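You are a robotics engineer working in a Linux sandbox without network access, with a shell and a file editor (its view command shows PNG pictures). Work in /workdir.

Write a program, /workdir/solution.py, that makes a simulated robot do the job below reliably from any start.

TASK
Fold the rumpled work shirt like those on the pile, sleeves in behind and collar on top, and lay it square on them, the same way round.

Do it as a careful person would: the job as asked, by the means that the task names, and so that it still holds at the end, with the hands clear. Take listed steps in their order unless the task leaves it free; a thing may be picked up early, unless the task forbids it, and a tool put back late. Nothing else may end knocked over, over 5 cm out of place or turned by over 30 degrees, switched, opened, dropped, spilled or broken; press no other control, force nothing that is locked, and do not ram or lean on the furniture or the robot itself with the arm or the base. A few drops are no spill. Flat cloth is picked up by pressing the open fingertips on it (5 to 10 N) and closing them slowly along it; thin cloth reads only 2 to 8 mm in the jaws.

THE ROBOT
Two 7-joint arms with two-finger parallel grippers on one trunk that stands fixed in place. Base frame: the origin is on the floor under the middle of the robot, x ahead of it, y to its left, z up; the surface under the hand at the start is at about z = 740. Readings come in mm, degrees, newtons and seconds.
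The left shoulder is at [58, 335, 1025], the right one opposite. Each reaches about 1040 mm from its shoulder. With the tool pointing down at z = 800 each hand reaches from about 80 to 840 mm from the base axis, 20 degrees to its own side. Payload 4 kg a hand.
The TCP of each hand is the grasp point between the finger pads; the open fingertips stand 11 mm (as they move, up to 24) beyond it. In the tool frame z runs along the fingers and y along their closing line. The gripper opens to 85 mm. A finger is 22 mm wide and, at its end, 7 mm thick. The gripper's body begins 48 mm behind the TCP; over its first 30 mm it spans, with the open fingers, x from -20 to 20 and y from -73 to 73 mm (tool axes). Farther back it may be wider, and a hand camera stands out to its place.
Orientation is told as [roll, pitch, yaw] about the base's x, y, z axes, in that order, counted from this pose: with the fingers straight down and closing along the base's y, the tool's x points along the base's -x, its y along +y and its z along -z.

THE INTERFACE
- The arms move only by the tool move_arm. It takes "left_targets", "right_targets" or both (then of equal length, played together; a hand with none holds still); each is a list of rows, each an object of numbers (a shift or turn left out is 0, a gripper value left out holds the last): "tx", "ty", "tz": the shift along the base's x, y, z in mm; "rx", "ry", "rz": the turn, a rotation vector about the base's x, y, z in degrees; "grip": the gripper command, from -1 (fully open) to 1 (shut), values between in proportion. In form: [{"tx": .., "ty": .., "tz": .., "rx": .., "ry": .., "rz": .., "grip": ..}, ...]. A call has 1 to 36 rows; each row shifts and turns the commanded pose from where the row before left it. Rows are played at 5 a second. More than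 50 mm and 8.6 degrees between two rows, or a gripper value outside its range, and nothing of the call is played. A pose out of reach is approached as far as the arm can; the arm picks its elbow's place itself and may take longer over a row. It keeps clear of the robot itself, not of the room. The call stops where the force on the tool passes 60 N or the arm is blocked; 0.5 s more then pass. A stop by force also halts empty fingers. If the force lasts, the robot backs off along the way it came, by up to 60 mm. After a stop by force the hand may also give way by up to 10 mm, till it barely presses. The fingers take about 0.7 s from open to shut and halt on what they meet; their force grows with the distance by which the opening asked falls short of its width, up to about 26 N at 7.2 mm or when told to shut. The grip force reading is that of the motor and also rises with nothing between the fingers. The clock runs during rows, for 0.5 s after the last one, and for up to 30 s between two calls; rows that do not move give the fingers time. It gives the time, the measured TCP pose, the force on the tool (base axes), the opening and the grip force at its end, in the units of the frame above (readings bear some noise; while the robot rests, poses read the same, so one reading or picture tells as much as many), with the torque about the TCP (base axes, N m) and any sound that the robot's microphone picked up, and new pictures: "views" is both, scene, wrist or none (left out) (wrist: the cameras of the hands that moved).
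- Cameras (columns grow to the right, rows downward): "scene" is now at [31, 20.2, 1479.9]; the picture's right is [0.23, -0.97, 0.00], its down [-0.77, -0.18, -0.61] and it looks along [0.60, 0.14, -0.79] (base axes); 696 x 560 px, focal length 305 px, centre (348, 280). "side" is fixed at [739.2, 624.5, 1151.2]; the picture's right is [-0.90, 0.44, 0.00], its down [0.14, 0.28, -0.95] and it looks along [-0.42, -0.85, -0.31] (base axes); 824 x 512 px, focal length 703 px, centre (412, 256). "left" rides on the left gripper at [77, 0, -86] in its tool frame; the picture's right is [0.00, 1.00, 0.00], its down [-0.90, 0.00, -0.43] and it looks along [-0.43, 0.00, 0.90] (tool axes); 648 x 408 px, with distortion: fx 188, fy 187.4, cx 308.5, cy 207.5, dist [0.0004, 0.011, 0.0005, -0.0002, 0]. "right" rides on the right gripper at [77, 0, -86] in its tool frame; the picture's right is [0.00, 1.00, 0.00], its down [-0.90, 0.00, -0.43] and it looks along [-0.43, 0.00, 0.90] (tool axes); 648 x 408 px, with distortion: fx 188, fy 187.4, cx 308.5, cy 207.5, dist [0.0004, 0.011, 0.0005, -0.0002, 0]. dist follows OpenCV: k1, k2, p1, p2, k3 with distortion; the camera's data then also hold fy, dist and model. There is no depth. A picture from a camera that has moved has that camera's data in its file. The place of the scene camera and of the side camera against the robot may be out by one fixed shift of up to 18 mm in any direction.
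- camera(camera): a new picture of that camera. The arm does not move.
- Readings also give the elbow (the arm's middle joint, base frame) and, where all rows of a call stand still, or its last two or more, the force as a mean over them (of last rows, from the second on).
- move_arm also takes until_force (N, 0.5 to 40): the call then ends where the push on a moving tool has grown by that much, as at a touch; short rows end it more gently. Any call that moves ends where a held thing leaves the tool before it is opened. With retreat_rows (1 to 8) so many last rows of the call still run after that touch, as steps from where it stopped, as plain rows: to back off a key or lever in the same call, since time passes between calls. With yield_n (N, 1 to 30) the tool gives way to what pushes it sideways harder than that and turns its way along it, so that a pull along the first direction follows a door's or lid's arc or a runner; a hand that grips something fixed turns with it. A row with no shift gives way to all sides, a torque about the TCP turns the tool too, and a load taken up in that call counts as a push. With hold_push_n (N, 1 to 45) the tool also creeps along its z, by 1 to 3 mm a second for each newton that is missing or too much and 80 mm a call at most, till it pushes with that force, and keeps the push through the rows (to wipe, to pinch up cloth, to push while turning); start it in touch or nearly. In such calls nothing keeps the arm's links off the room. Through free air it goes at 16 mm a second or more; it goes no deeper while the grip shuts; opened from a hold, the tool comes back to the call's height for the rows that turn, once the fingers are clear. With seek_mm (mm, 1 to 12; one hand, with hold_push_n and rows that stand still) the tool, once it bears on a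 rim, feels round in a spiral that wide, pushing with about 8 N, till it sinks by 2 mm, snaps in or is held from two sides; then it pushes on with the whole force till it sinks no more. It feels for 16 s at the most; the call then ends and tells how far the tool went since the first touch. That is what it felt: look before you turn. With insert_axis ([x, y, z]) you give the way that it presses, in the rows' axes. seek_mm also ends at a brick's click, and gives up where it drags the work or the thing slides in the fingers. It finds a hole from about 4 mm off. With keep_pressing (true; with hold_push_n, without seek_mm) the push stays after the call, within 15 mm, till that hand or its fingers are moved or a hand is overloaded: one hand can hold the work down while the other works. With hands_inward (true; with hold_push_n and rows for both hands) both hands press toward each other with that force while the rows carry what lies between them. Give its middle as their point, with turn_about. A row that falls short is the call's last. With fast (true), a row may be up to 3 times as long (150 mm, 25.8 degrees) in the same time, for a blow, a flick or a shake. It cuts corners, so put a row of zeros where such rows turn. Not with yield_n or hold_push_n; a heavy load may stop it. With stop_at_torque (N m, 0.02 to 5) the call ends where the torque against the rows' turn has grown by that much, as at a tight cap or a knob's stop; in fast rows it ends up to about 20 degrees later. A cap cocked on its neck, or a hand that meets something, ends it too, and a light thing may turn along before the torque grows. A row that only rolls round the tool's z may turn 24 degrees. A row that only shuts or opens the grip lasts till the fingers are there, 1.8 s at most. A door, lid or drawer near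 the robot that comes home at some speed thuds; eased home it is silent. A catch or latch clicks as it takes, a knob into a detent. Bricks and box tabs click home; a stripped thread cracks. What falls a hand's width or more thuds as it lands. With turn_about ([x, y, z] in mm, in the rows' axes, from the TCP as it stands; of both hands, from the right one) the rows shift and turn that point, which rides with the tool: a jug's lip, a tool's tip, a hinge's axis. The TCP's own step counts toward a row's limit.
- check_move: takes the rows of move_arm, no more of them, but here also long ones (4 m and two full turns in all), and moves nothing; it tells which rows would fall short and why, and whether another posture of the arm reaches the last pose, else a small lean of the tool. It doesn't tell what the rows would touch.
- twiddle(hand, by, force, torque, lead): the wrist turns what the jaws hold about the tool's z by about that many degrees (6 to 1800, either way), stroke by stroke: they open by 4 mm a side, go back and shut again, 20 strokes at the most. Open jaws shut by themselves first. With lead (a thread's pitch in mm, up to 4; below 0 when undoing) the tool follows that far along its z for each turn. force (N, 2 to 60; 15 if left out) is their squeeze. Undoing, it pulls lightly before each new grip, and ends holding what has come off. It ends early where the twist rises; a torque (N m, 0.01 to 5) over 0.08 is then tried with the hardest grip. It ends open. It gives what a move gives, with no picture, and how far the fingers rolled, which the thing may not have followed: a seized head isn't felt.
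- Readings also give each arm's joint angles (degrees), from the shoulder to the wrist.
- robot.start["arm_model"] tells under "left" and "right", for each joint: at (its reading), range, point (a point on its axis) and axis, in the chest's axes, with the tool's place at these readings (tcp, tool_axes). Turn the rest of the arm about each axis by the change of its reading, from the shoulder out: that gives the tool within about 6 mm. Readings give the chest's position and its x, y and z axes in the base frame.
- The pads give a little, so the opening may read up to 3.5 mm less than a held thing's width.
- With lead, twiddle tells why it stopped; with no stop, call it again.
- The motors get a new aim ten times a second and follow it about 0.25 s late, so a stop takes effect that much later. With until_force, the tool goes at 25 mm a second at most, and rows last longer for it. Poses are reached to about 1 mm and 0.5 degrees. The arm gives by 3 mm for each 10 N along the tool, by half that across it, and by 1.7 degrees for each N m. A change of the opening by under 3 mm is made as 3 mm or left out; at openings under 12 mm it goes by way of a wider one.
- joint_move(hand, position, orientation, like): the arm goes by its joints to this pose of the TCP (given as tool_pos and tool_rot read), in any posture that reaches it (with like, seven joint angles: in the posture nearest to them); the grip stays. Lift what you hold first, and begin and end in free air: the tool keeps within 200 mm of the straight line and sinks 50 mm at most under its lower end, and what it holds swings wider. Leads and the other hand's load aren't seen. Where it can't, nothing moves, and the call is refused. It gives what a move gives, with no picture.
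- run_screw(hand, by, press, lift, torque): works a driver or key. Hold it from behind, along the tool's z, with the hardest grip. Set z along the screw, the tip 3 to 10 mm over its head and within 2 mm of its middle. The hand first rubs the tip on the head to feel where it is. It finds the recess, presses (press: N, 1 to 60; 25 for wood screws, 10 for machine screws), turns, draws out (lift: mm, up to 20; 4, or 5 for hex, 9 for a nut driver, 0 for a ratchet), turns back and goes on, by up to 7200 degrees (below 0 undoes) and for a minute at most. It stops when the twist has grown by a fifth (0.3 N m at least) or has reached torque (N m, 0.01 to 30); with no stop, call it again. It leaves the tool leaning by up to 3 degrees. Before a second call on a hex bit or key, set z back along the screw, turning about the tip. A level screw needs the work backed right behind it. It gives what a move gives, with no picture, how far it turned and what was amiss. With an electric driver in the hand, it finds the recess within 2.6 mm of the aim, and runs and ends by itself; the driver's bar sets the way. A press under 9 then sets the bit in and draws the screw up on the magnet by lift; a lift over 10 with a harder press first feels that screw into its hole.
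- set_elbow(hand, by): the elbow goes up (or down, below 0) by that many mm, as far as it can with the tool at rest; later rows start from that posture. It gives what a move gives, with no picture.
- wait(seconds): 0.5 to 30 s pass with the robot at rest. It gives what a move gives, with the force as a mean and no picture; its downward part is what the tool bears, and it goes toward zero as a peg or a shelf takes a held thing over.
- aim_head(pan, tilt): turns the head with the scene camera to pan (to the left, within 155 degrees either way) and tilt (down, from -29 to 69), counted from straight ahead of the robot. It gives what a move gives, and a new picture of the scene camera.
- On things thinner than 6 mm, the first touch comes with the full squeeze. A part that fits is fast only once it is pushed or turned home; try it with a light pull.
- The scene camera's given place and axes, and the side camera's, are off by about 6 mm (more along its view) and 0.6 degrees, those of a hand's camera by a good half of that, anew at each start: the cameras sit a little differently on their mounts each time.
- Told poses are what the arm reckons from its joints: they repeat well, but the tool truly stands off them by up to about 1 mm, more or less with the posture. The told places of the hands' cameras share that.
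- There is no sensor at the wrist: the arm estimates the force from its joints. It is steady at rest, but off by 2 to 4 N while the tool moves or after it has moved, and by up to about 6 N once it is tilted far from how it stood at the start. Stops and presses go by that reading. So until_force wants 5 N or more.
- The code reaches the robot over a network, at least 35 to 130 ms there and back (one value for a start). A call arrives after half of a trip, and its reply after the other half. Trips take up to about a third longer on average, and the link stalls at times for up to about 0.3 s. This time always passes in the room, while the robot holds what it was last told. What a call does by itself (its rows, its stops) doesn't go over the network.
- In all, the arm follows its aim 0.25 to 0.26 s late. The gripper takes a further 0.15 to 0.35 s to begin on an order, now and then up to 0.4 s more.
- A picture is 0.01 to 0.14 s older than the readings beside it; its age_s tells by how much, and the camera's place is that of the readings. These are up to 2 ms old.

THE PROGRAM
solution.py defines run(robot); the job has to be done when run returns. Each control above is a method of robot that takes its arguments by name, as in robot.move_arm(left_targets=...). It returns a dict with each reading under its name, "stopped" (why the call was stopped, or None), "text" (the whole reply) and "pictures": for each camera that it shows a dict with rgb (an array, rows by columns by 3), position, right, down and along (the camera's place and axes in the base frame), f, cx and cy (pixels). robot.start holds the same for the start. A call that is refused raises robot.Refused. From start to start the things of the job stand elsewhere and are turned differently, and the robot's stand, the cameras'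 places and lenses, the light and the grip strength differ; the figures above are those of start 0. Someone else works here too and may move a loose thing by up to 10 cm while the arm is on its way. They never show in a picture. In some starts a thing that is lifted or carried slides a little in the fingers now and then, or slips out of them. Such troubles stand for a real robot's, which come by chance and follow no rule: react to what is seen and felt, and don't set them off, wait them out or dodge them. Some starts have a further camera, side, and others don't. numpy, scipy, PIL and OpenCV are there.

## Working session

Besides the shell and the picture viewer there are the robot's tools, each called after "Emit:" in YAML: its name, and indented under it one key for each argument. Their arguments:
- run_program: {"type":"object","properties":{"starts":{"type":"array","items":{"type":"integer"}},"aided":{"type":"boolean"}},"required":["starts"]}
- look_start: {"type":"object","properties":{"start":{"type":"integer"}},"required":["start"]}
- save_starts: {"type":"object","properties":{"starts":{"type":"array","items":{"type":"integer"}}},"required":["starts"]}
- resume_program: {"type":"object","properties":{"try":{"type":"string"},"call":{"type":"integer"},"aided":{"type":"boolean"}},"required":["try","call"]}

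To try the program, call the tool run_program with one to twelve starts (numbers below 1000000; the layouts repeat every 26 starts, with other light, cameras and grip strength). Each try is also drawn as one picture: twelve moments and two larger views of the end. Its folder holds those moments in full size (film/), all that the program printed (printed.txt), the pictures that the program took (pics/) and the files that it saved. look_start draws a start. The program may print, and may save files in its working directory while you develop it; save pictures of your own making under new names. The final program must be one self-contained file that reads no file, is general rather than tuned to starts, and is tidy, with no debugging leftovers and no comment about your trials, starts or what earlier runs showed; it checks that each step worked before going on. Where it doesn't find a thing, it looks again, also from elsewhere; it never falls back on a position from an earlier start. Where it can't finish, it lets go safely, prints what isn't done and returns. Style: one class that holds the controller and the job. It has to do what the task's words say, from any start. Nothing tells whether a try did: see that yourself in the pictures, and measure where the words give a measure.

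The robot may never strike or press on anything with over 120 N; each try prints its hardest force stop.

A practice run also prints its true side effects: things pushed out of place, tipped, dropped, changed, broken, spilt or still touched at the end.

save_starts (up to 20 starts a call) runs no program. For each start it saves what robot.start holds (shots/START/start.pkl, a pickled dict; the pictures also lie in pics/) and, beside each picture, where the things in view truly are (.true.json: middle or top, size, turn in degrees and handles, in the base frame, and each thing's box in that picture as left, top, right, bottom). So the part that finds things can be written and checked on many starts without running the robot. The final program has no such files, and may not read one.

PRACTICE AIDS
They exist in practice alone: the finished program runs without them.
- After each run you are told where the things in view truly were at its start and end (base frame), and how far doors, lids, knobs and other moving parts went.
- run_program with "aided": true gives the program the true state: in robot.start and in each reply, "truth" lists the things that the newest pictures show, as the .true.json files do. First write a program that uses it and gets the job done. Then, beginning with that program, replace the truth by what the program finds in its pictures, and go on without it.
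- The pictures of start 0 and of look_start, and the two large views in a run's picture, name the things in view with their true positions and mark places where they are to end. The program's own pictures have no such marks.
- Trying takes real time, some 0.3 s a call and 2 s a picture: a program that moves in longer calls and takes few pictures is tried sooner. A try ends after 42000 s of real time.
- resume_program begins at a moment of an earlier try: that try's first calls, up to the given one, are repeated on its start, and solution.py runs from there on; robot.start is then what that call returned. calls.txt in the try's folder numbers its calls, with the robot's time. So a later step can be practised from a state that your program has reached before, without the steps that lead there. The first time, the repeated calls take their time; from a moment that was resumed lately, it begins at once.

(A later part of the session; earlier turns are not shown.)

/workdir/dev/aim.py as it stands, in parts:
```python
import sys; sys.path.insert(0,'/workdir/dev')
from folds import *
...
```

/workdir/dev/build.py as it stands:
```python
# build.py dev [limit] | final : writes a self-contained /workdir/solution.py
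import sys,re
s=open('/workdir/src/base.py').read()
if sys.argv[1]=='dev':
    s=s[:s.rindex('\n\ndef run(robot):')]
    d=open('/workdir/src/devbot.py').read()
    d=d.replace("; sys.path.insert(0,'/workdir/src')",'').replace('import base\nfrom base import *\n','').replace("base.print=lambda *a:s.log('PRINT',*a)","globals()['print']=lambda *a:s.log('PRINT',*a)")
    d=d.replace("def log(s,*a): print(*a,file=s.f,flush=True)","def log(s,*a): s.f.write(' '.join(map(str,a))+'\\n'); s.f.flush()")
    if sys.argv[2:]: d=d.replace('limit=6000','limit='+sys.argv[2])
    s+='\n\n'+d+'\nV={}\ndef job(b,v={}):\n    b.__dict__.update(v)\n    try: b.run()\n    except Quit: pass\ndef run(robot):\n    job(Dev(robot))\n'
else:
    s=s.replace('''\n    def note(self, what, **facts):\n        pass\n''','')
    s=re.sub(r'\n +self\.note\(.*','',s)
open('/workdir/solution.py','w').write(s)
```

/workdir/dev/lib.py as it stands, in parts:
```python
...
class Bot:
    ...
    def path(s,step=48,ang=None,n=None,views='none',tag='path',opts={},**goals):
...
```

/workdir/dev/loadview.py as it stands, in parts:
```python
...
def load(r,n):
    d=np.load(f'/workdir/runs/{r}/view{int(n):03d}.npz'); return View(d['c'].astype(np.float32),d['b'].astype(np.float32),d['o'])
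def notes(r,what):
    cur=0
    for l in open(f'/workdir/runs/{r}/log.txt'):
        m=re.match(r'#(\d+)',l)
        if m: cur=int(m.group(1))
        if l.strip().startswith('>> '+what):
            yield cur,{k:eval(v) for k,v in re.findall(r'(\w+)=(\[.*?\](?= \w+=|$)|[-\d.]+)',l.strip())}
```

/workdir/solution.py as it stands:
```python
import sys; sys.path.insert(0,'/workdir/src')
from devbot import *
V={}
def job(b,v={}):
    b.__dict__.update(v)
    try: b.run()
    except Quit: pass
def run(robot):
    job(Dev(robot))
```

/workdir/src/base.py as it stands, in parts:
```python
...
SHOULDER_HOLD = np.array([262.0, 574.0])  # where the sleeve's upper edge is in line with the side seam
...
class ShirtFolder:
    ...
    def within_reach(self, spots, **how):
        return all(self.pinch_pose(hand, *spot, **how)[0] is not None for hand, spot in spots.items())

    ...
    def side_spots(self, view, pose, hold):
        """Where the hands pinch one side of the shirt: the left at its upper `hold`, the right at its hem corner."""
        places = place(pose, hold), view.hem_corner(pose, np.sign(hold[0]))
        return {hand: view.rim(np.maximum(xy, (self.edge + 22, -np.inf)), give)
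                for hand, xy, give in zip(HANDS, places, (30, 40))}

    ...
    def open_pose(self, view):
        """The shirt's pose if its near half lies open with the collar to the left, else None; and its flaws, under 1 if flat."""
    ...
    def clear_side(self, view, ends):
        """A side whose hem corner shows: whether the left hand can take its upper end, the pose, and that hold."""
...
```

```bash
cd /workdir && sed -n 520,900p src/base.py
```

```text
                tip = np.array([x + 5 * lean, y, 1075.0])
                upright = attitude(hand, tip, 180.0)
                tilted = leaning((1, 0), lean) * Rotation.from_euler("z", 180, degrees=True)
                poses[hand] = [(tip, tilted if lean and (least_lean(hand, tip, (1, 0)) or 0) < lean else upright, -1.0)]
                self.yaw[hand] = 180.0
            reply = self.play(poses, fast=True, views="wrist")
            pictures += [reply["pictures"][hand] for hand in columns]
        self.raise_elbows()
        return pictures

    def find_workspace(self):
        """Find the table's edge, the pile, and the free stretch of table between it and the other things."""
        for columns in ({"left": 290, "right": -290}, {"left": 450, "right": -150}):
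            pictures = self.scan(columns)
            blue = top_view(pictures, PILE_TOP - 7)[1]
            fits = [self.fit_pile(outline) for outline in outlines(blue > BLUE, 50000)]
            if fits and min(cost for _, cost in fits) < 14:
                break
        else:
            raise Setback("the pile was not found")
        self.pile = min(fits, key=lambda fit: fit[1])[0]
        colours, blue = top_view(pictures, TABLE + 4)
        rows, columns = (MAP_X[:, 0] < 430) & (MAP_X[:, 0] > 170), np.abs(MAP_Y[0]) < 350
        band, bare = colours[rows][:, columns], (blue[rows][:20, columns] < 0.2).all(0)
        change = np.median(np.abs(band / (np.median(band[:20], axis=0) + 1) - 1).max(-1)[:, bare], axis=1)
        self.edge = float(MAP_X[rows, 0][np.argmax(change > 0.22)]) if change.max() > 0.22 else 200.0
        grey = colours.mean(-1)
        other = (grey > 1.3 * cv2.medianBlur(np.minimum(grey, 255).astype(np.uint8), 91)) | (blue < -0.35)
        other &= (MAP_X > self.edge + 30) & (MAP_X < self.edge + 450) & (cv2.erode(grey, np.ones((25, 25))) > 5)
        for outline in outlines(blue > 0.25, 15000):
            other &= ~region(outline, 25)
        self.locate_pile()
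        right = self.pile_edge() + 8
        self.left_end = min([y for y in (o[:, 1].min() for o in outlines(other, 400)) if y > right + 300], default=right + 780)
        self.measure_room()

    def measure_room(self):
        left, right = self.left_end, self.pile_edge() + 8
        self.room = left - right
        self.middle = float(np.clip(100, min(right + 380, (left + right) / 2), max(left - 380, (left + right) / 2)))

    def watch_pile(self, pictures):
        """Notice if someone has moved the pile."""
        near = region(place(self.pile, whole(FOLDED)), 150)
        for outline in outlines((top_view(pictures, PILE_TOP - 6)[1] > BLUE) & near, 70000):
            pose, cost = self.fit_pile(outline)
            self.note("watch", off=pose - self.pile, cost=cost)
            if cost < 6 and np.linalg.norm(pose[:2] - self.pile[:2]) > 35:
                self.pile = pose
                self.measure_room()

    def calibrate(self, hand, xy, height):
        """Find how far a hand's camera sees things off their place: look at the cloth at `xy` twice, half a turn apart."""
        target = np.append(xy, height)
        outward = unit((target - SHOULDER[hand])[:2])
        neutral = heading(outward) + 180
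        for lean in range(0, 50, 5):
            tilt = leaning(outward, lean)
            needed = least_lean(hand, target + tilt.apply([0, 0, 330]) + np.append(20 * outward, 0), outward)
            if needed is not None and needed <= lean:
                break
        self.glide({hand: [target + tilt.apply([0, 0, 330])]}, step=90, ease=1, yaws={hand: neutral})
        seen = []
        for yaw in (neutral - 90, neutral, neutral + 90, neutral):
            turn = tilt * Rotation.from_euler("z", yaw, degrees=True)
            tip = target + turn.apply([CAMERA_OUT * (yaw != neutral), 0, 330])
            reply = self.play({hand: [(tip, turn, -1.0)]}, fast=True, views="none" if yaw == neutral else "wrist")
            self.raise_elbows([hand])
            if yaw != neutral:
                near = np.hypot(MAP_X - xy[0], MAP_Y - xy[1]) < 260
                patches = outlines((top_view([reply["pictures"][hand]], height)[1] > BLUE) & near, 8000)
                seen += [(centre(patch), turn) for patch in patches[:1]]
        if len(seen) == 2 and np.linalg.norm(seen[0][0] - seen[1][0]) < 30:
            self.bias[hand] += seen[0][1].inv().apply(np.append(seen[0][0] - seen[1][0], 0) / 2) * [1, 1, 0]
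        self.note("bias " + hand, bias=self.bias[hand], lean=lean)

    @staticmethod
    def fit_pile(outline):
        depth = depth_map(outline)
        return min((refine(depth, sample(whole(FOLDED)), (*outline.mean(0), angle), 30.0) for angle in (-20, 0, 20)),
                   key=lambda fit: fit[1])

    def pile_edge(self):
        """The y of the pile's leftmost point."""
        return place(self.pile, whole(FOLDED))[:, 1].max()

    def view_pile(self, height):
        """The pile, with whatever cloth touches it, seen from straight above."""
        self.park("left", self.pile[1] + 560)
        for shift in (0, 100, -100):
            colours, blue = top_view(self.scan({"right": max(self.pile[1] + shift, -640.0)}), height)
            patches = outlines((blue > BLUE) & region(place(self.pile, whole(FOLDED)), 220), 50000)
            if patches:
                return View(colours, blue, min(patches, key=lambda patch: np.linalg.norm(centre(patch) - self.pile[:2])))
        raise Setback("the pile was not found again")

    def locate_pile(self):
        """Measure the bare pile; returns its view."""
        for _ in range(3):
            view, before = self.view_pile(PILE_TOP - 6), self.pile
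            self.pile = self.fit_pile(view.outline)[0]
            if np.linalg.norm(self.pile[:2] - before[:2]) < 80:
                break
        return view

    def survey(self, height=4.0):
        """Look for the shirt on the free part of the table, then more widely."""
        for spread in (210, 340):
            columns = {"left": min(self.middle + spread, 720.0), "right": self.middle - spread}
            pictures = self.scan(columns)
            self.watch_pile(pictures)
            view = self.shirt_in(*top_view(pictures, TABLE + height))
            if view:
                return view
        raise Setback("the shirt was not found")

    def shirt_in(self, colours, blue):
        """The view of the largest patch of cloth beside the pile, or None."""
        pile = np.vstack([place(self.pile, whole(FOLDED)) + shift for shift in ((0, 6), (30, -70), (-30, -70))])
        cloth = (blue > BLUE) & ~region(cv2.convexHull(np.float32(pile))[:, 0], 12) & (MAP_X > self.edge - 90)
        patches = outlines(cloth, 8000)
        return View(colours, blue, patches[0]) if patches else None

    # ---- handling cloth ----

    def pinch_pose(self, hand, xy, normal, give, floor=0.0, scoop=0.0, hover=105.0):
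        """Fingertip point, orientation, yaw and awkwardness of a pinch with both fingertips on the table."""
        options, duck, cant, other_shoulder = [], self.duck[hand], self.cant[hand], SHOULDER[hand] * [1, -1, 1]
        for closing in normal + np.linspace(-give, give, 9):
            outward = toward(closing + 90)
            radial = outward @ unit(xy - SHOULDER[hand][:2])
            outward = outward * np.sign(radial + 1e-6)
            under_wrist = xy + WRIST_TO_TIPS * np.radians(scoop) * toward(closing)
            leans = [least_lean(hand, above(under_wrist, height), outward, duck, cant) for height in (floor, floor + hover - 40)]
            if None not in leans and max(map(abs, leans)) < 56:
                lean, yaw = max(leans, key=abs), yaw_for(hand, xy, closing)
                turn = leaning(outward, lean) * leaning(toward(closing), -scoop) * Rotation.from_euler("z", yaw, degrees=True)
                tip = above(xy, floor + 9 * abs(np.sin(np.radians(lean))))
                strain = 80 * (1 - abs(radial)) if duck or cant else abs(lean)
                if np.linalg.norm(tip + WRIST_TO_TIPS * turn.apply(UP) - other_shoulder) > 260:
                    options.append((tip, turn, yaw, strain + 0.15 * abs(closing - normal)))
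        return min(options, key=lambda option: option[3], default=(None, None, None, np.inf))

    def within_reach(self, spots, **how):
        return all(self.pinch_pose(hand, *spot, **how)[0] is not None for hand, spot in spots.items())

    def approach(self, goals, width, height=105.0):
        """Turn the wrists where they are, then bring each hand to hover over its (fingertip point, orientation, yaw)."""
        ready, hover = {}, {}
        for hand, (tip, turn, self.yaw[hand]) in goals.items():
            ready[hand] = [(self.tip(hand), attitude(hand, self.tip(hand), self.yaw[hand]), opening(width))]
            hover[hand] = [(tip + height * turn.apply(UP) + rise * UP, turn, None) for rise in (40, 0)]
        for poses in (ready, hover):
            self.play(poses, fast=True)
            self.raise_elbows(goals)

    def pinch(self, spots, width=44.0, floor=0.5, scoop=0.0, lift=30.0, descent=(105, 14, 5)):
        """Press the open fingertips on the cloth at each hand's spot, shut them, lift, and check the hold."""
        goals = {hand: self.pinch_pose(hand, *spot, floor, scoop, descent[0])[:3] for hand, spot in spots.items()}
        if any(tip is None for tip, _, _ in goals.values()):
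            raise Setback("the cloth is out of reach")
        self.approach(goals, width, descent[0])
        grasp = {hand: [(tip + height * UP, turn, None) for height in descent[1:]]
                 + [(tip, turn, None), (tip, turn, 1.0), (tip + lift * UP, turn, None)] for hand, (tip, turn, _) in goals.items()}
        self.holding |= set(spots)
        self.play(grasp)
        self.check_hold()

    def scooping(self, hand, xy, closing, width, floor):
        """The poses in which the outer finger slides from `xy` along the table to the inner one, and their yaw."""
        poses, count = [], int(width / 12)
        for gap, scoop in zip(np.linspace(width, 14, count), np.linspace(10, 17, count)):
            height = floor + (gap / 2 + 7) * np.sin(np.radians(scoop)) - retraction(gap)
            tip, turn, yaw, _ = self.pinch_pose(hand, xy - (width - gap / 2) * toward(closing), closing, 0.0, height, scoop)
            if tip is None:
                raise Setback("the cloth is out of reach")
            poses.append((tip, turn, opening(gap)))
        return poses, yaw

    def pinch_layers(self, rims, width, floor):
        """Pinch a thick edge: the inner finger rests on top while the outer one pushes all layers toward it."""
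        stages, goals = {}, {}
        for hand, rim in rims.items():
            stages[hand], yaw = self.scooping(hand, *rim, width, floor)
            goals[hand] = (*stages[hand][0][:2], yaw)
        self.approach(goals, width, 70.0)
        self.holding |= set(rims)
        self.play({hand: [(poses[0][0] + height * UP, poses[0][1], None) for height in (22, 9, 0)]
                   for hand, poses in stages.items()})
        self.play({hand: poses[1:] + [(*poses[-1][:2], 1.0)] for hand, poses in stages.items()})
        self.check_hold()

    def take(self, view, choose, least=TWO_LAYERS, pinch=None, width=44.0, floor=0.5, **how):
        """Pinch the spots that `choose` finds in a view; after a poor hold, look again and open wider.

        Returns the places that are held and the view in which they were found.
        """
        for attempt in range(3):
            spots = choose(view)
            try:
                (pinch or self.pinch)(spots, width + 12 * (attempt > 0), min(floor, 2.0) if attempt else floor, **how)
                if self.hold() >= least or attempt == 2:
                    return {hand: spot[0] for hand, spot in spots.items()}, view
            except Slip:
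                pass
            self.glide({hand: [above(self.tip(hand)[:2], 12)] for hand in spots}, ease=0)
            self.release({hand: 35 * toward(spot[1]) for hand, spot in spots.items()}, width=30)
            before, view = view, self.survey()
            if np.linalg.norm(centre(view.outline) - centre(before.outline)) > 30:
                raise Setback("the shirt was moved")
        raise Setback("the cloth could not be pinched")

    def hold(self):
        """The thinnest hold of the hands that should hold cloth."""
        return min((self.state[hand + "_width"] for hand in self.holding), default=np.inf)

    def check_hold(self):
        if self.hold() < ONE_LAYER:
            raise Slip("a hand holds no cloth")

    def carry(self, ways, **options):
        self.glide(ways, **options)
        self.check_hold()

    def release(self, wipes, width=24.0, rise=0.0):
        """Open the fingers a little and stroke outward by each hand's shift, which lays the pinched end flat.

        Over other cloth the stroke has to rise, or it drags the end along.
        """
        poses = {}
        for hand, shift in wipes.items():
            tip, turn = self.tip(hand), self.orientation(hand)
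            way = [tip + np.append(shift, rise) / 2, tip + np.append(shift, rise), tip + np.append(shift, 90)]
            poses[hand] = [(tip, turn, opening(width))] + [
                (p, attitude(hand, p, self.yaw[hand], self.duck[hand], self.cant[hand]), None) for p in way]
            self.duck[hand] = self.cant[hand] = 0.0
        self.holding -= set(wipes)
        self.play(poses)

    def lay(self, ends, drop, turn=0.0, turn_back=None):
        """Hang the cloth from both hands, then let it down moving away from the robot till they are at `ends`.

        With `turn_back`, each hand then comes back by so much, which folds the held side in.
        """
        far = np.mean([xy[0] for xy in ends.values()])
        travel = min(drop + 12, far - NEAREST_HANG)

        def way(*stations):
            return {hand: [above((far - travel + ahead, xy[1]) + ahead / travel * np.array([xy[0] - far, 0]), height)
                           for ahead, height in stations] for hand, xy in ends.items()}

        yaws = {hand: yaw_for(hand, ends[hand], self.yaw[hand] + 90) for hand in HANDS}
        yaws = {hand: self.yaw[hand] + np.clip(yaws[hand] + turn - self.yaw[hand], -60, 60) for hand in HANDS}
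        self.carry(way((0, drop + 40)), step=85, ease=3, yaws=yaws)
        self.carry(way((15, travel - 20), (0.8 * travel, 0.22 * travel), (travel, 8 if turn_back is None else 16)), ease=1)
        if turn_back is None:
            self.release({"left": np.array([38.0, 15.0]), "right": np.array([38.0, -15.0])})
        else:
            self.fold_over(ends, {hand: ends[hand] - (back, 0) for hand, back in zip(HANDS, turn_back)})
            self.release({"left": np.array([-16.0, 8.0]), "right": np.array([-16.0, -8.0])})

    def put_down(self, hand):
        """Let the shirt down from one hand on the free part of the table."""
        x, y = self.edge + 250, max(min(self.middle, 250.0), self.pile_edge() + 220)
        self.park(*(("right", y - 330) if hand == "left" else ("left", y + 330)))
        self.carry({hand: [above((x, y), 740)]}, step=80, ease=3, yaws={hand: 180.0}, straighten=1)
        self.carry({hand: [above((x, y + 50), 70)]}, step=60, ease=1)
        self.release({hand: np.array([0.0, 10.0])}, width=70)

    def let_go(self):
        """After a setback: put down what is still held up, and clear the hands."""
        held = [hand for hand in HANDS if hand in self.holding and self.state[hand + "_width"] >= ONE_LAYER
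                and self.tip(hand)[2] > PILE_TOP + 60]
        self.holding = set(held[:1])
        free = [hand for hand in HANDS if hand not in self.holding]
        for hand in free:
            with suppress(Setback):
                self.play({hand: [(self.tip(hand), self.orientation(hand), opening(50))]})
        for aside in (0.0, 160.0):  # a hand that the other arm keeps from rising draws back to its own side
            for hand in (hand for hand in free if self.tip(hand)[2] < 930):
                clear = self.tip(hand) + (aside / 4, np.copysign(aside, SHOULDER[hand][1]), 60)
                high = clear + np.append(30 * unit(SHOULDER[hand][:2] - clear[:2]), 140)
                with suppress(Setback):
                    self.glide({hand: [clear, high]}, step=70, ease=0, straighten=1)
        for hand in held[:1]:
            self.put_down(hand)
        self.home()

    # ---- spreading the shirt out ----

    def lay_by_diagonal(self, view, aim, floor):
        """Hang the shirt from the spot of its rim nearest to `aim`, take its lowest corner too, and lay it out.

        Returns the two places at which it was let go.
        """
        def choose(seen):
            rim = seen.outline[seen.outline[:, 0] > self.edge + 12]
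            beyond_reach = np.maximum(np.linalg.norm(rim - SHOULDER["left"][:2], axis=1) - 900, 0)
            point = rim[(np.linalg.norm(rim - aim, axis=1) + 10 * beyond_reach).argmin()]
            return seen.rim(point, give=55, inset=28) if heaped else seen.rim(point, give=40)

        heaped = floor > 1
        x, y = self.edge + 210, min(self.middle - 170, 170.0)
        if not self.within_reach({"left": choose(view)}, floor=floor, scoop=8, hover=170):
            self.park("left", choose(view)[0][1] + 330)
            self.take(view, lambda seen: {"right": choose(seen)}, ONE_LAYER, floor=2.0, **HEAP_PINCH)
            self.put_down("right")
            return []
        self.park("right", min(y - 260, choose(view)[0][1] - 340))
        self.take(view, lambda seen: {"left": choose(seen)}, ONE_LAYER, floor=floor, **(HEAP_PINCH if heaped else {}))
        self.park("right", y - 260)
        self.carry({"left": [above((x, y), 860)]}, step=90, ease=3, yaws={"left": 180.0})
        lookout = [x - 20, y - 200, 1030]
        self.carry({"left": [above((x, y + 10), 770), above((x, y + 380), 420)], "right": [self.tip("right"), lookout]},
                   step=60, ease=1, yaws={"right": 180.0})
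        tail = self.pinch_tail(lookout)
        half = min(y + 780 - tail[1], 720.0, self.room - 70) / 2
        self.note("tail", y=y, tail=tail, half=half)
        far = min(self.edge + 530, 850.0)
        ends = {"left": np.array([far, self.middle + half - 10]), "right": np.array([far, self.middle - half - 10])}
        self.lay(ends, 530)
        return list(ends.values())

    def pinch_tail(self, lookout):
        """Pinch with the right hand the end of the shirt that trails on the table from the left; returns its place."""
        for attempt in range(4):
            view = self.shirt_in(*top_view([self.call("camera", camera="right")["pictures"]["right"]], TABLE + 4))
            spot = view and view.rim(view.farthest([0, -1]), give=40, inset=13 + 11 * attempt)
            if not spot or spot[0][1] > self.tip("left")[1] - 130:
                self.carry({"left": [self.tip("left") + [0, 90, -90]]}, ease=1)
                continue
            try:
                self.pinch({"right": spot}, min(44 + 14 * attempt, 72))
                return spot[0]
            except Slip:
                self.holding.discard("right")
                self.check_hold()
                self.play({"right": [(self.tip("right"), self.orientation("right"), -1.0)]})
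                self.glide({"right": [lookout]}, step=90, ease=0, yaws={"right": 180.0})
        raise Setback("the lowest corner could not be pinched")

    def side_spots(self, view, pose, hold):
        """Where the hands pinch one side of the shirt: the left at its upper `hold`, the right at its hem corner."""
        places = place(pose, hold), view.hem_corner(pose, np.sign(hold[0]))
        return {hand: view.rim(np.maximum(xy, (self.edge + 22, -np.inf)), give)
                for hand, xy, give in zip(HANDS, places, (30, 40))}

    def lay_by_side(self, view, pose, hold, lies_open, fold):
        """Take one side by its upper `hold` and its hem corner, and lay the shirt along the table with that side farthest."""
        held, _ = self.take(view, lambda seen: self.side_spots(seen, pose, hold))
        between = held["left"] - held["right"]
        out = np.clip(2 * (SHOULDER_HOLD[1] - hold[1]), 0, 85)  # how far out on the sleeve the left hand holds
        span = np.clip(np.linalg.norm(between) + 6, 562, 580) if lies_open else 550 - 0.35 * out
        # Before the last fold, the whole of the near sleeve has to lie on the table.
        far, hem = max(self.edge + (556 if fold else 512), 803.0), self.middle - 330
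        ends = {"left": np.array([far + out, hem + span]), "right": np.array([far, hem])}
        self.note("lay", held=[unplace(pose, xy) for xy in held.values()], span=span, fold=fold, back=self.turn_back)
        self.lay(ends, SHIRT[:, 0].max() + SHOULDER_HOLD[0] - 10, wrap(90 - heading(between)) / 2, self.turn_back if fold else None)
        return list(ends.values())

    def open_pose(self, view):
        """The shirt's pose if its near half lies open with the collar to the left, else None; and its flaws, under 1 if flat."""
        points, normals = sample(whole(SHIRT))
        body = (points[:, 0] > -241) & (points[:, 0] < 110)
        guess = search(view.depth, view.outline, (points[body], normals[body]), np.zeros(2), range(66, 120, 6))[0]
        _, corners, neck, cost = view.frame(guess, 200)
        hem = corners[-1] + 238 * unit(corners[1] - corners[-1])
        pose = np.append(hem, heading(neck[:2] - hem))
        length, skew = np.linalg.norm(neck[:2] - pose[:2]), abs(wrap(neck[2] - pose[2]))
        slant = abs(wrap(heading(corners[-1] - corners[1]) - 90 - pose[2]))
        near, far = np.min([view.edges(pose, along) * (-1, 1) for along in (40, 200, 330)], axis=0)
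        creases = view.creases(pose, (-FOLD, 0), (30, 600))
        self.note("flat?", pose=pose, collar=cost, length=length, skew=skew, hem=slant, near=near, far=far, up=view.face_up(pose), creases=creases, excess=view.excess(pose, 1))
        if cost > 7 or not 590 < length < 690 or max(skew, slant) > 16 or near < 185 or far < 80:
            return None, np.inf
        return pose, max(cost / 3.5, abs(length - 650) / 30, skew / 9, slant / 8, (240 - near) / 25, creases / 0.055)

    def clear_side(self, view, ends):
        """A side whose hem corner shows: whether the left hand can take its upper end, the pose, and that hold."""
        sides = []
        for sign in (1, -1):
```

```bash
cd /workdir && sed -n 900,1245p src/base.py; cat src/devbot.py; cat dev/loadview.py
```

```text
        for sign in (1, -1):
            pose, cost = view.side(sign)
            expected = any(np.linalg.norm(place(pose, (240 * sign, 0)) - end) < 130 for end in ends)
            leftward = 20 < wrap(pose[2]) < 160
            self.note("side", sign=sign, pose=pose, cost=cost, expected=expected, up=view.face_up(pose))
            if cost < (13.5 if expected and leftward else 10):
                sides.append((cost, leftward, pose, SHOULDER_HOLD * [sign, 1]))
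        pose, cost = view.bare_hem()
        sleeve = unplace(pose, view.farthest(place((0, 0, pose[2]), (-0.7, 1))))
        self.note("hem", pose=pose, cost=min(cost, 99), sleeve=sleeve)
        if cost < 7.2 and 430 < sleeve[1] < 640:
            sides.append((cost + 3, True, pose, sleeve))
        return min(sides, key=lambda side: side[0], default=(0, False, None, None))[1:]

    def spread(self):
        """Lay the shirt flat and face down along the table, its far side folded in; returns its view and pose."""
        ends, flips, misses, folded, blind = [], 0, 0, False, [NEAR, NEAR_RIGHT]
        while True:
            view = self.survey()
            pose, flaws = self.open_pose(view)
            lies_open = pose is not None
            if lies_open and folded:
                excess = view.excess(pose, 1)
                self.turn_back += np.clip(excess, -25, 25)
                if max(flaws, np.abs(excess).max() / 20) < max(1, flips / 4):
                    return view, pose
            if self.lays >= MOST_LAYS:
                raise Setback("the shirt would not lie flat")
            self.lays += 1
            folded = lies_open and view.face_up(pose)
            leftward, pose, hold = (True, pose, SHOULDER_HOLD * [-1, 1]) if lies_open else self.clear_side(view, ends)
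            try:
                if (leftward and misses < 2 and flips < (8 if lies_open else 3)
                        and self.within_reach(self.side_spots(view, pose, hold))):
                    ends, flips = self.lay_by_side(view, pose, hold, lies_open, folded), flips + 1
                else:
                    if flips and ends:
                        aim = ends[0] + (60, 100)  # the far shoulder, as the other hem corner then hangs lowest
                    elif pose is not None and misses < 2:
                        aim = place(pose, (np.copysign(335, hold[0]), 545))
                    elif ends:
                        aim, blind = blind[0], blind[::-1]
                    else:
                        aim = RIGHT if self.lays == 1 else LEFT
                    floor = 0.5 if ends else 7.0 if self.lays == 1 else 2.0
                    ends, flips, folded = self.lay_by_diagonal(view, aim, floor), 0, False
                misses = 0
            except Setback as setback:
                print(f"Spreading the shirt again: {setback}.")
                self.let_go()
                ends, misses, folded = [], misses + 1, False

    # ---- folding ----

    def check(self, faults):
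        """Raise the first of the named faults that is present; the last attempt goes on regardless."""
        present = [name for name, found in faults.items() if found]
        if present and self.attempts < ATTEMPTS and self.lays < MOST_LAYS - 10:
            raise Setback(present[0])
        return present

    def fold_over(self, spots, targets):
        """Swing the pinched shoulder and hem corner over in an arc from `spots` to `targets`."""
        ways = {}
        for hand, landing in zip(HANDS, (22, 14)):
            middle, radius = (spots[hand] + targets[hand]) / 2, (spots[hand] - targets[hand]) / 2
            ways[hand] = [above(middle + radius * np.cos(angle), landing + 0.8 * np.linalg.norm(radius) * np.sin(angle))
                          for angle in np.radians([25, 50, 75, 105, 130, 155, 180])]
        self.carry(ways, step=38.0, ease=1)

    def fold_side(self, view, pose):
        """Fold the near side onto the back with its sleeve across it, making up in part for the far side's fold."""
        def choose(seen):
            out = np.clip(place(pose, (0, 545))[0] - self.edge - 18, 265, 338)
            return {"left": seen.rim(place(pose, (-out, np.interp(out, SHIRT[5:3:-1, 0], SHIRT[5:3:-1, 1]))), give=30),
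                    "right": seen.rim(seen.hem_corner(pose, -1), give=40)}

        excess = np.clip(view.excess(pose, 1), -24, 24)
        held, seen = self.take(view, choose, lift=15)
        pose = seen.follow(view, pose, pose)
        spots = unplace(pose, list(held.values()))
        targets = np.column_stack([excess - self.turn_over - spots[:, 0], (max(spots[0, 1] - 2, 548), spots[1, 1] + 2)])
        self.fold_over(held, dict(zip(HANDS, place(pose, targets))))
        self.release({hand: place((0, 0, pose[2]), (wipe, 0)) for hand, wipe in (("left", 36), ("right", 46))})
        view = self.survey(7)
        error = view.excess(pose, -1) + excess / 2
        self.turn_over -= np.clip(error, -25, 25)
        self.note("sides", held=spots, stops=targets[:, 0], pose=pose, error=error, edges=[view.edges(pose, a) for a in (40, 150, 300, 450, 570)], neck=unplace(pose, view.frame(pose)[2][:2]))
        widths = [np.ptp(view.edges(pose, along)) for along in range(300, 541, 40)]
        self.check({"the near side is not folded straight": np.abs(error).max() > 30,
                    "the sides are not folded straight": max(abs(np.mean(widths) - 275) / 26, np.ptp(widths) / 45) > 1})
        return view, pose

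    def far_and_near(self, spots):
        """Share out two spots that lie one behind the other; the near hand ducks under the far one's arm."""
        spots = sorted(spots, key=lambda spot: -spot[0][0])
        far, near = min((HANDS, HANDS[::-1]), key=lambda hands: max(
            self.pinch_pose(hand, *spot, 3.0)[3] for hand, spot in zip(hands, spots)) + 8 * (hands[0] == "right"))
        self.duck[near] = 1.0
        return dict(zip((far, near), spots))

    def fold_hem(self, view, pose):
        """Roll the hem over onto the shoulders; returns the package's view and pose."""
        def choose(seen):
            return self.far_and_near([(place(pose, (across, seen.ends(pose, across)[0] + 9)), pose[2] + 180, 60.0)
                                      for across in seen.edges(pose, 40) + (15, -15)])

        pose = view.frame(pose)[0]
        held, view = self.take(view, choose, width=52.0, floor=2.0, scoop=4, lift=20)
        pose, _, neck, _ = view.frame(pose)
        length, way = np.linalg.norm(neck[:2] - pose[:2]), toward(pose[2])
        drag = place(pose, (0, 620))[1] - max(300.0, self.pile_edge() + 375)
        reach = 2 * (length + GROWTH - FOLDED_LENGTH) - 28 * (drag <= 40)
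        if drag > 40:
            self.carry({hand: [above(xy + 8 * way, 70), above(xy + (12 - drag) * way, 70)] for hand, xy in held.items()}, ease=1)
            pose, held = np.append(pose[:2] - drag * way, pose[2]), {hand: xy - drag * way for hand, xy in held.items()}
        stations = ((30, 75), (110, 85), (reach - 150, 85), (reach - 40, 56), (reach, 38))
        self.carry({hand: [above(xy + ahead * way, height) for ahead, height in stations] for hand, xy in held.items()}, ease=1)
        self.release({hand: 28 * way + 6 * unit(xy - sum(held.values()) / 2) for hand, xy in held.items()}, width=32, rise=28)
        view = self.survey(12)
        pose = view.package(pose)
        self.check_package(view, pose)
        return view, pose

    def check_package(self, view, pose):
        edges = np.array([view.edges(pose, along) for along in range(30, 271, 10)])
        width, length = np.median(np.ptp(edges, axis=1)), view.length(pose)
        neck = view.frame(np.append(place(pose, (0, length - 670)), pose[2]))[2]
        self.note("package", pose=pose, edges=edges[::4], ends=[view.ends(pose, a) for a in (-115, -75, 0, 75, 115)], neck=unplace(pose, neck[:2]))
        print(f"The folded shirt measures {width:.0f} by {length:.0f} mm.")
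        self.check({"the folded shirt is not of the pile's size": max(abs(width - 2 * FOLD), abs(length + GROWTH - FOLDED_LENGTH)) > TOLERANCE - 3,
                    "something sticks out of the folded shirt": np.abs(edges).max() > width / 2 + 20,
                    "the collar is not in the middle": abs(unplace(pose, neck[:2])[0]) > TOLERANCE})

    # ---- stacking ----

    def slide_pile(self, target):
        """Push the pile sideways to the pose `target` with the right hand's spread fingertips, low on its side."""
        way = target[:2] - self.pile[:2]
        across = place((0, 0, self.pile[2]), (1, 0))
        normal = heading(across * np.sign(way @ across))
        slant = np.clip(wrap(heading(way) - normal), -28, 28)
        push = toward(normal + slant)
        contact = self.pile[:2] - push * (FOLD + 9) / np.cos(np.radians(slant))
        distance = way @ push
        yaw = yaw_for("right", contact + way / 2, self.pile[2])

        def low(mark, height=0.0):
            xy, turned = contact + mark * push, (target[2] - self.pile[2]) * np.clip(2 * mark / distance, 0, 1)
            for skew in range(0, 50, 3):
                outward = toward(self.pile[2] + turned - 90 + skew)
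                lean = least_lean("right", above(xy, 60 * (mark < 0)), outward)
                if lean is not None and lean < 30:
                    break
            else:
                raise Setback("the pile's side is out of reach")
            if way[1] < 0:
                lean = max(lean, 15.0) if lean > -1 else lean
            elif lean > 9:
                # Turn the hand so that neither fingertip stands higher than the lowest shirt.
                turned += max(0.0, skew - np.degrees(np.arcsin(0.14 / np.sin(np.radians(lean)))))
            turn = leaning(outward, lean) * Rotation.from_euler("z", yaw + turned, degrees=True)
            return above(xy, height + 2.5 + np.abs(turn.as_matrix()[2, :2]) @ [11, 33] - retraction(52)), turn, opening(52)

        self.approach({"right": (*low(-45)[:2], yaw)}, 52)
        self.play({"right": [low(-45, 40), low(-45, 12), low(-45)]})
        self.note("down", plan=low(-45)[0], off=self.tip("right") - low(-45)[0])
        self.play({"right": [low(-35), low(-25)]})
        self.note("down", plan=low(-25)[0], off=self.tip("right") - low(-25)[0])
        if self.tip("right")[2] > low(-25)[0][2] + 5:
            raise Setback("the fingers did not get down beside the pile")
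        marks = np.append([-15, -5, 5, 17], np.linspace(32, max(distance - 10, 32), 2 + int(distance / 26)))
        self.play({"right": [low(mark) for mark in marks[marks < distance]]
                   + [low(distance), low(distance - 15), low(distance - 40, 5), low(distance - 40, 150)]})
        self.yaw["right"] += target[2] - self.pile[2]
        self.pile = np.append(self.pile[:2] + distance * push, target[2])

    def square_pile(self):
        """Measure the pile, and push its top shirt back if a push has slid it along the one below."""
        for _ in range(3):
            left, right = self.locate_pile().edges(self.pile, 0)
            self.note("pile width", edges=[left, right])
            if right - left < 2 * FOLD + 25:
                return
            self.pile[:2] = place(self.pile, (left + FOLD, 0))
            self.slide_pile(np.append(place(self.pile, (right - left - 2 * FOLD + 15, 0)), self.pile[2]))
        raise Setback("the pile is not square")

    def fetch_pile(self, view):
        """Slide the pile toward the folded shirt if the left hand could not otherwise reach over it."""
        self.locate_pile()
        for attempt in range(3):
            corners = place(self.pile, [(-115, 205), (-115, -180)]) - SHOULDER["left"][:2]
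            wanted = max(-y - np.sqrt(max(reach ** 2 - x ** 2, 0)) for (x, y), reach in zip(corners, (930, 860)))
            distance = min(wanted, view.outline[:, 1].min() - self.pile_edge() - 70)
            if distance < (50 if attempt else 30):
                return
            if self.pile_home is None:
                self.pile_home = self.pile.copy()
            self.slide_pile(self.pile + [0, distance, 0])
            self.square_pile()
        raise Setback("the pile could not be brought within reach")

    def return_pile(self):
        """Push the pile back to where it stood."""
        for attempt in range(4):
            if self.pile_home is None or abs(self.pile_home[1] - self.pile[1]) < 18:
                return
            if attempt < 3:
                before, pose = self.view_pile(PILE_TOP + 5), self.pile
                self.slide_pile(self.pile_home)
                self.pile = self.view_pile(PILE_TOP + 5).follow(before, pose, self.pile)
                self.note("returned", pose=self.pile, home=self.pile_home)
        raise Setback("the pile is not back in its place")

    def stack(self, view, pose):
        """Lift the package by its fold, turn it, and lay it on the pile collar first, toward the robot.

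        Each hand holds over the middle of a side flap, so that the flap does not swing open.
        """
        def choose(seen):
            for outward in range(0, 40, 2):
                spots = zip(HANDS, seen.edges(pose, 45)[::-1] + (outward - 53, 74 - outward), (160, 200))
                rims = {hand: (place(pose, (across, seen.ends(pose, across)[0] - 7)), pose[2] + turn) for hand, across, turn in spots}
                far = self.scooping("left", *rims["left"], 50, 0)[0]
                self.cant["right"] = 12 + min(-np.degrees(far[-1][1].apply(UP)[0]), 30)
                near = self.scooping("right", *rims["right"], 50, 0)[0]
                if min(map(camera_gap, near, far)) > 62:
                    break
            self.note("inset", outward=outward, gap=min(map(camera_gap, near, far)))
            return rims

        _, view = self.take(view, choose, ALL_LAYERS, self.pinch_layers, width=50.0, floor=0.0)
        pose = view.package(np.append(place(pose, (0, -40)), pose[2]))
        across, bites = (dict(zip(HANDS, values)) for values in unplace(pose, [self.tip(hand)[:2] for hand in HANDS]).T)
        bite = np.mean(list(bites.values()))
        # The hand that holds nearer to the collar stays lower, so that the shirt hangs straight.
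        lower = {hand: bites[hand] - bite for hand in HANDS}
        hang, lift = view.length(pose) - 45, PILE_TOP - TABLE
        last = 43 - (view.length(pose) + GROWTH) / 2
        self.note("stack", pose=pose, held=[unplace(pose, self.tip(hand)[:2]) for hand in HANDS], hang=hang)
        self.carry({hand: [above(place(pose, (across[hand], bite + ahead * hang)), rise * hang + 15 - lower[hand])
                           for ahead, rise in ((0, 0.1), (0.15, 0.5), (0.3, 0.9), (0.2, 1.15))] for hand in HANDS}, step=38)
        self.on_pile = True
        origin, start = place(pose, (0, bite + 0.2 * hang)), place(self.pile, (0, last + hang + 25))
        turn = wrap(self.pile[2] + 180 - pose[2])
        yaws = {}
        for hand, most in zip(HANDS, (148, 115)):
            yaws[hand] = min(self.yaw[hand] + turn, heading(self.pile[:2] - SHOULDER[hand][:2]) + 180 + most)
        route = [(*(origin + (start - origin) * done), pose[2] + turn * done) for done in np.linspace(0.2, 1, 5)]
        self.carry({hand: [above(place(stop, (across[hand], 0)), hang + lift + 35 - lower[hand]) for stop in route]
                    for hand in HANDS}, yaws=yaws, step=38, ease=5, straighten=1)
        stations = ((hang + 25, hang, 0), (hang - 25, hang - 40, 0), (90, 70, 0.3), (35, 30, 1), (0, 20, 1))
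        self.carry({hand: [above(place(self.pile, (-across[hand], last + ahead + flat * lower[hand])),
                                 lift + height - (1 - flat) * lower[hand]) for ahead, height, flat in stations]
                    for hand in HANDS}, step=36)
        self.release({hand: place((0, 0, self.pile[2]), (0, -36)) for hand in HANDS}, width=40)

    def check_stack(self, width):
        """Check that the shirt, this wide at the shoulders, lies smooth and square on the pile; returns the faults."""
        view = self.view_pile(PILE_TOP + 10)
        outline, lettering = unplace(self.pile, view.outline), unplace(self.pile, view.lettering())
        if len(lettering) < 40:
            return self.check({"the shirt does not lie front up on the pile": True})
        offset, slant = lettering.mean(0) - PRINT, np.degrees(np.arctan(np.polyfit(*lettering.T, 1)[0]))
        overhang = (np.abs(outline).max(0) - (FOLD + 3, FOLDED_LENGTH / 2)).max()
        peeping = np.abs(outline[np.abs(outline[:, 0]) > FOLD + 3, 0] - offset[0]).max(initial=0) - width / 2
        pleats = view.creases(self.pile, (-105, 105), lettering[:, 1].mean() + np.array([22, 75]), 0.16)
        self.note("placed", edges=[view.edges(self.pile, a) for a in (-150, -75, 0, 60, 120)], ends=[view.ends(self.pile, a) for a in (-115, -75, 0, 75, 115)], offset=offset, slant=slant, peeping=peeping, pleats=pleats, width=width)
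        print(f"On the pile it overhangs by {overhang:.0f} mm, and its print is {np.abs(offset).max():.0f} mm out of place.")
        return self.check({"the shirt overhangs the pile": overhang > TOLERANCE or np.ptp(outline[:, 0]) > 2 * FOLD + TOLERANCE + 9,
                           "the shirt does not lie square on the pile": np.abs(offset).max() > TOLERANCE or abs(slant) > 10,
                           "a lower layer sticks out": peeping > 20,
                           "the front has a pleat": pleats > 0.02})

    def clear_pile(self):
        """Take the shirt off the pile if it touches it, and put it down on the free part of the table."""
        for angle in (130, -130, 20, 160, -30):
            beside = self.shirt_in(*top_view(self.scan({"left": self.middle + 210, "right": self.middle - 210}), TABLE + 4))
            if beside and beside.outline[:, 1].min() > self.pile_edge() + 35:
                self.on_pile = False
                return
            view = self.view_pile(PILE_TOP)
            spot = view.rim(view.farthest(toward(self.pile[2] + angle)), give=55, inset=24)
            raised = (np.abs(unplace(self.pile, spot[0])) < (FOLD + 40, FOLDED_LENGTH / 2 + 40)).all()
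            try:
                self.pinch({"right": spot}, floor=2.0 + raised * (PILE_TOP - TABLE), lift=120, **HEAP_PINCH)
                self.put_down("right")
            except Setback:
                self.let_go()
        raise Setback("the shirt could not be taken off the pile")

    # ---- the job ----

    def prepare(self):
        self.home()
        self.find_workspace()
        self.calibrate("right", self.pile[:2], PILE_TOP - 6)
        heap = centre(self.survey(30).outline)
        self.park("right", heap[1] - 450)
        self.calibrate("left", heap, TABLE + 30)

    def start_over(self):
        self.let_go()
        if self.on_pile:
            self.clear_pile()
        self.locate_pile()
        self.return_pile()
        self.measure_room()

    def fold_and_stack(self):
        """Returns what is amiss with the shirt on the pile."""
        view, pose = self.fold_hem(*self.fold_side(*self.spread()))
        self.fetch_pile(view)
        self.stack(view, pose)
        return self.check_stack(np.ptp(view.edges(pose, 270)))

    def run(self):
        troubles = (Setback, self.robot.Refused, ValueError)  # the last comes of a view that makes no sense
        undone, prepared = [], False
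        while self.attempts < ATTEMPTS:
            self.attempts += 1
            try:
                if prepared:
                    self.start_over()
                else:
                    self.prepare()
                    prepared = True
                undone = self.fold_and_stack()
                break
            except troubles as trouble:
                print(f"Attempt {self.attempts} did not work out: {trouble}.")
                undone = [f"the shirt is not folded and stacked ({trouble})"]
        for step in (self.let_go, self.return_pile, self.home):
            try:
                step()
            except troubles as trouble:
                undone.append(str(trouble))
        print("Not done: " + "; ".join(undone) + "." if undone else "The shirt lies folded on the pile.")

    def note(self, what, **facts):
        pass


def run(robot):
    ShirtFolder(robot).run()
import sys,os,time,pickle,traceback; sys.path.insert(0,'/workdir/src')
import base
from base import *
def rnd(v):
    try: return np.round(np.array(v,float),3 if np.abs(np.array(v,float)).max()<1 else 1).tolist()
    except Exception: return v
class Quit(Exception): pass
class Dev(ShirtFolder):
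    limit=6000
    def __init__(s,robot):
        super().__init__(robot); s.f=open('log.txt','a'); s.n=0; s.t0=time.time(); s.truth=robot.start.get('truth'); base.print=lambda *a:s.log('PRINT',*a)
    def log(s,*a): print(*a,file=s.f,flush=True)
    def note(s,what,**k): s.log('   >>',what,*[f'{a}={rnd(b)}' for a,b in k.items()])
    def call(s,control,**k):
        if time.time()-s.t0>s.limit: s.log('QUIT'); raise Quit()
        r=super().call(control,**k); s.n+=1; st=s.state
        who=[x.name for x in traceback.extract_stack()[::-1]]; who=[w for w in who if w not in('play','glide','carry','call')][:2]
        rows=len(k.get('left_targets') or k.get('right_targets') or [])
        lean=lambda h:int(np.degrees(np.arccos(min(1,s.orientation(h).apply(UP)[2]))))
        s.log(f"#{s.n} [{st['t']:.1f}|{time.time()-s.t0:.0f}] {'<'.join(who)}({rows})",*[f"{h[0].upper()}{s.tip(h).round().astype(int).tolist()} w{st[h+'_width']} t{lean(h)} F{int(np.linalg.norm(st[h+'_wrist_force']))} j3,7:{int(st[h+'_joint angles'][2])},{int(st[h+'_joint angles'][6])}" for h in HANDS],r.get('stopped') or '',*[l[:200] for l in r.get('text','').split('\n') if 'reach' in l or 'sound' in l or 'CLOSE' in l])
        if r.get('truth') and r.get('pictures'): s.truth=r['truth']
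        return r
    def dump(s,v):
        np.savez_compressed(f'view{s.n:03d}.npz',c=np.clip(v.colours,0,255).astype(np.uint8),b=v.blue.astype(np.float16),o=v.outline)
        pickle.dump({k:x for k,x in s.__dict__.items() if k in('edge','middle','axis','room','pile','yaw','pile_home','bias','lays')},open(f'state{s.n:03d}.pkl','wb'))
        for t in s.truth or []:
            if 'rumpled' in t['name']: s.log('     T',np.array(t['own_corners']).astype(int).tolist(),'neck',np.array(t['neck']).astype(int).tolist(),t['lies_open'],t['top_z'])
    def carry(s,ways,**k):
        k.setdefault('views','scene'); return super().carry(ways,**k)
    def survey(s,*a):
        v=super().survey(*a); s.dump(v); return v
    def view_pile(s,*a):
        v=super().view_pile(*a); s.note('pile',pose=s.pile,true=[t['centre']+[t['yaw']+90] for t in s.truth or [] if 'folded' in t['name']])
        if s.on_pile: s.dump(v); s.true()
        return v
    def prepare(b):
        super().prepare(); b.note('ws',edge=b.edge,middle=b.middle,room=b.room)
        b.call('aim_head',pan=heading([550,b.middle-100]),tilt=42)
    def true(b):
        for t in b.truth or []:
            if 'rumpled' in t['name'] and any('folded' in q['name'] for q in b.truth):
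                P=max([q for q in b.truth if 'folded' in q['name']],key=lambda q:q['centre'][2]); P=np.array(P['centre'][:2]+[P['yaw']+90])
                b.note('true',corners=unplace(P,np.array(t['corners'])[:,:2]),centre=unplace(P,t['centre'][:2]),neck=unplace(P,t['neck'][:2]),own=unplace(P,np.array(t['own_corners'])[:,:2]),top=t['top_z']-779)
import sys,pickle,re,numpy as np
sys.path.insert(0,'/workdir/src')
from base import *
def load(r,n):
    d=np.load(f'/workdir/runs/{r}/view{int(n):03d}.npz'); return View(d['c'].astype(np.float32),d['b'].astype(np.float32),d['o'])
def notes(r,what):
    cur=0
    for l in open(f'/workdir/runs/{r}/log.txt'):
        m=re.match(r'#(\d+)',l)
        if m: cur=int(m.group(1))
        if l.strip().startswith('>> '+what):
            yield cur,{k:eval(v) for k,v in re.findall(r'(\w+)=(\[.*?\](?= \w+=|$)|[-\d.]+)',l.strip())}
```

```bash
cd /workdir && cat > /tmp/chk.py <<'E'
import sys,pickle,glob,re
sys.path.insert(0,'/workdir/dev')
from loadview import *
class R:
    start={}
    class Refused(Exception): pass
for run in ['030_start57','030_start142','030_start62','030_start110']:
    for n,k in notes(run,'lay'):
        pass
    for f in sorted(glob.glob(f'/workdir/runs/{run}/view*.npz')):
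        n=int(re.findall(r'view(\d+)',f)[0])
        b=ShirtFolder(R); b.__dict__.update(pickle.load(open(f.replace('view','state').replace('.npz','.pkl'),'rb')))
        v=load(run,n)
        try:
            pose,fl=b.open_pose(v)
            if pose is not None: lw,hold=True,SHOULDER_HOLD*[-1,1]
            else: lw,pose,hold=b.clear_side(v,[])
            print(run,n,'open' if fl<99 else '',lw,None if not lw else b.within_reach(b.side_spots(v,pose,hold)))
        except Exception as e: print(run,n,'err',e)
E
timeout 500 python /tmp/chk.py
```

```text
030_start57 19  False None
030_start57 31  False None
030_start57 48  False None
030_start57 66  True False
030_start142 18  False None
030_start142 32  False None
030_start142 49  False None
030_start142 70  True True
030_start142 83  False None
030_start142 91 open True True
030_start142 103 open True True
030_start142 118 open True True
030_start142 128  False None
030_start142 137  False None
030_start142 164  False None
030_start142 173  False None
030_start62 19  False None
030_start62 34  False None
030_start62 53  False None
030_start62 71  True True
030_start62 83 open True True
030_start62 93 open True True
030_start62 105 open True True
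030_start62 115  False None
030_start62 123  False None
030_start62 142  False None
030_start62 150  False None
030_start62 164  False None
030_start110 17  False None
030_start110 32  False None
030_start110 51  False None
030_start110 71  False None
030_start110 89  True True
030_start110 101 open True True
030_start110 112 open True True
030_start110 122 open True True
030_start110 133  False None
030_start110 142  False None
030_start110 173  False None
030_start110 181  False None
```

```bash
cd /workdir && cp src/base.py dev/base_031.py && python dev/build.py dev 10000 && python -c "import ast;ast.parse(open('solution.py').read())" && tail -8 solution.py
```

```text
V={}
def job(b,v={}):
    b.__dict__.update(v)
    try: b.run()
    except Quit: pass
def run(robot):
    job(Dev(robot))
```

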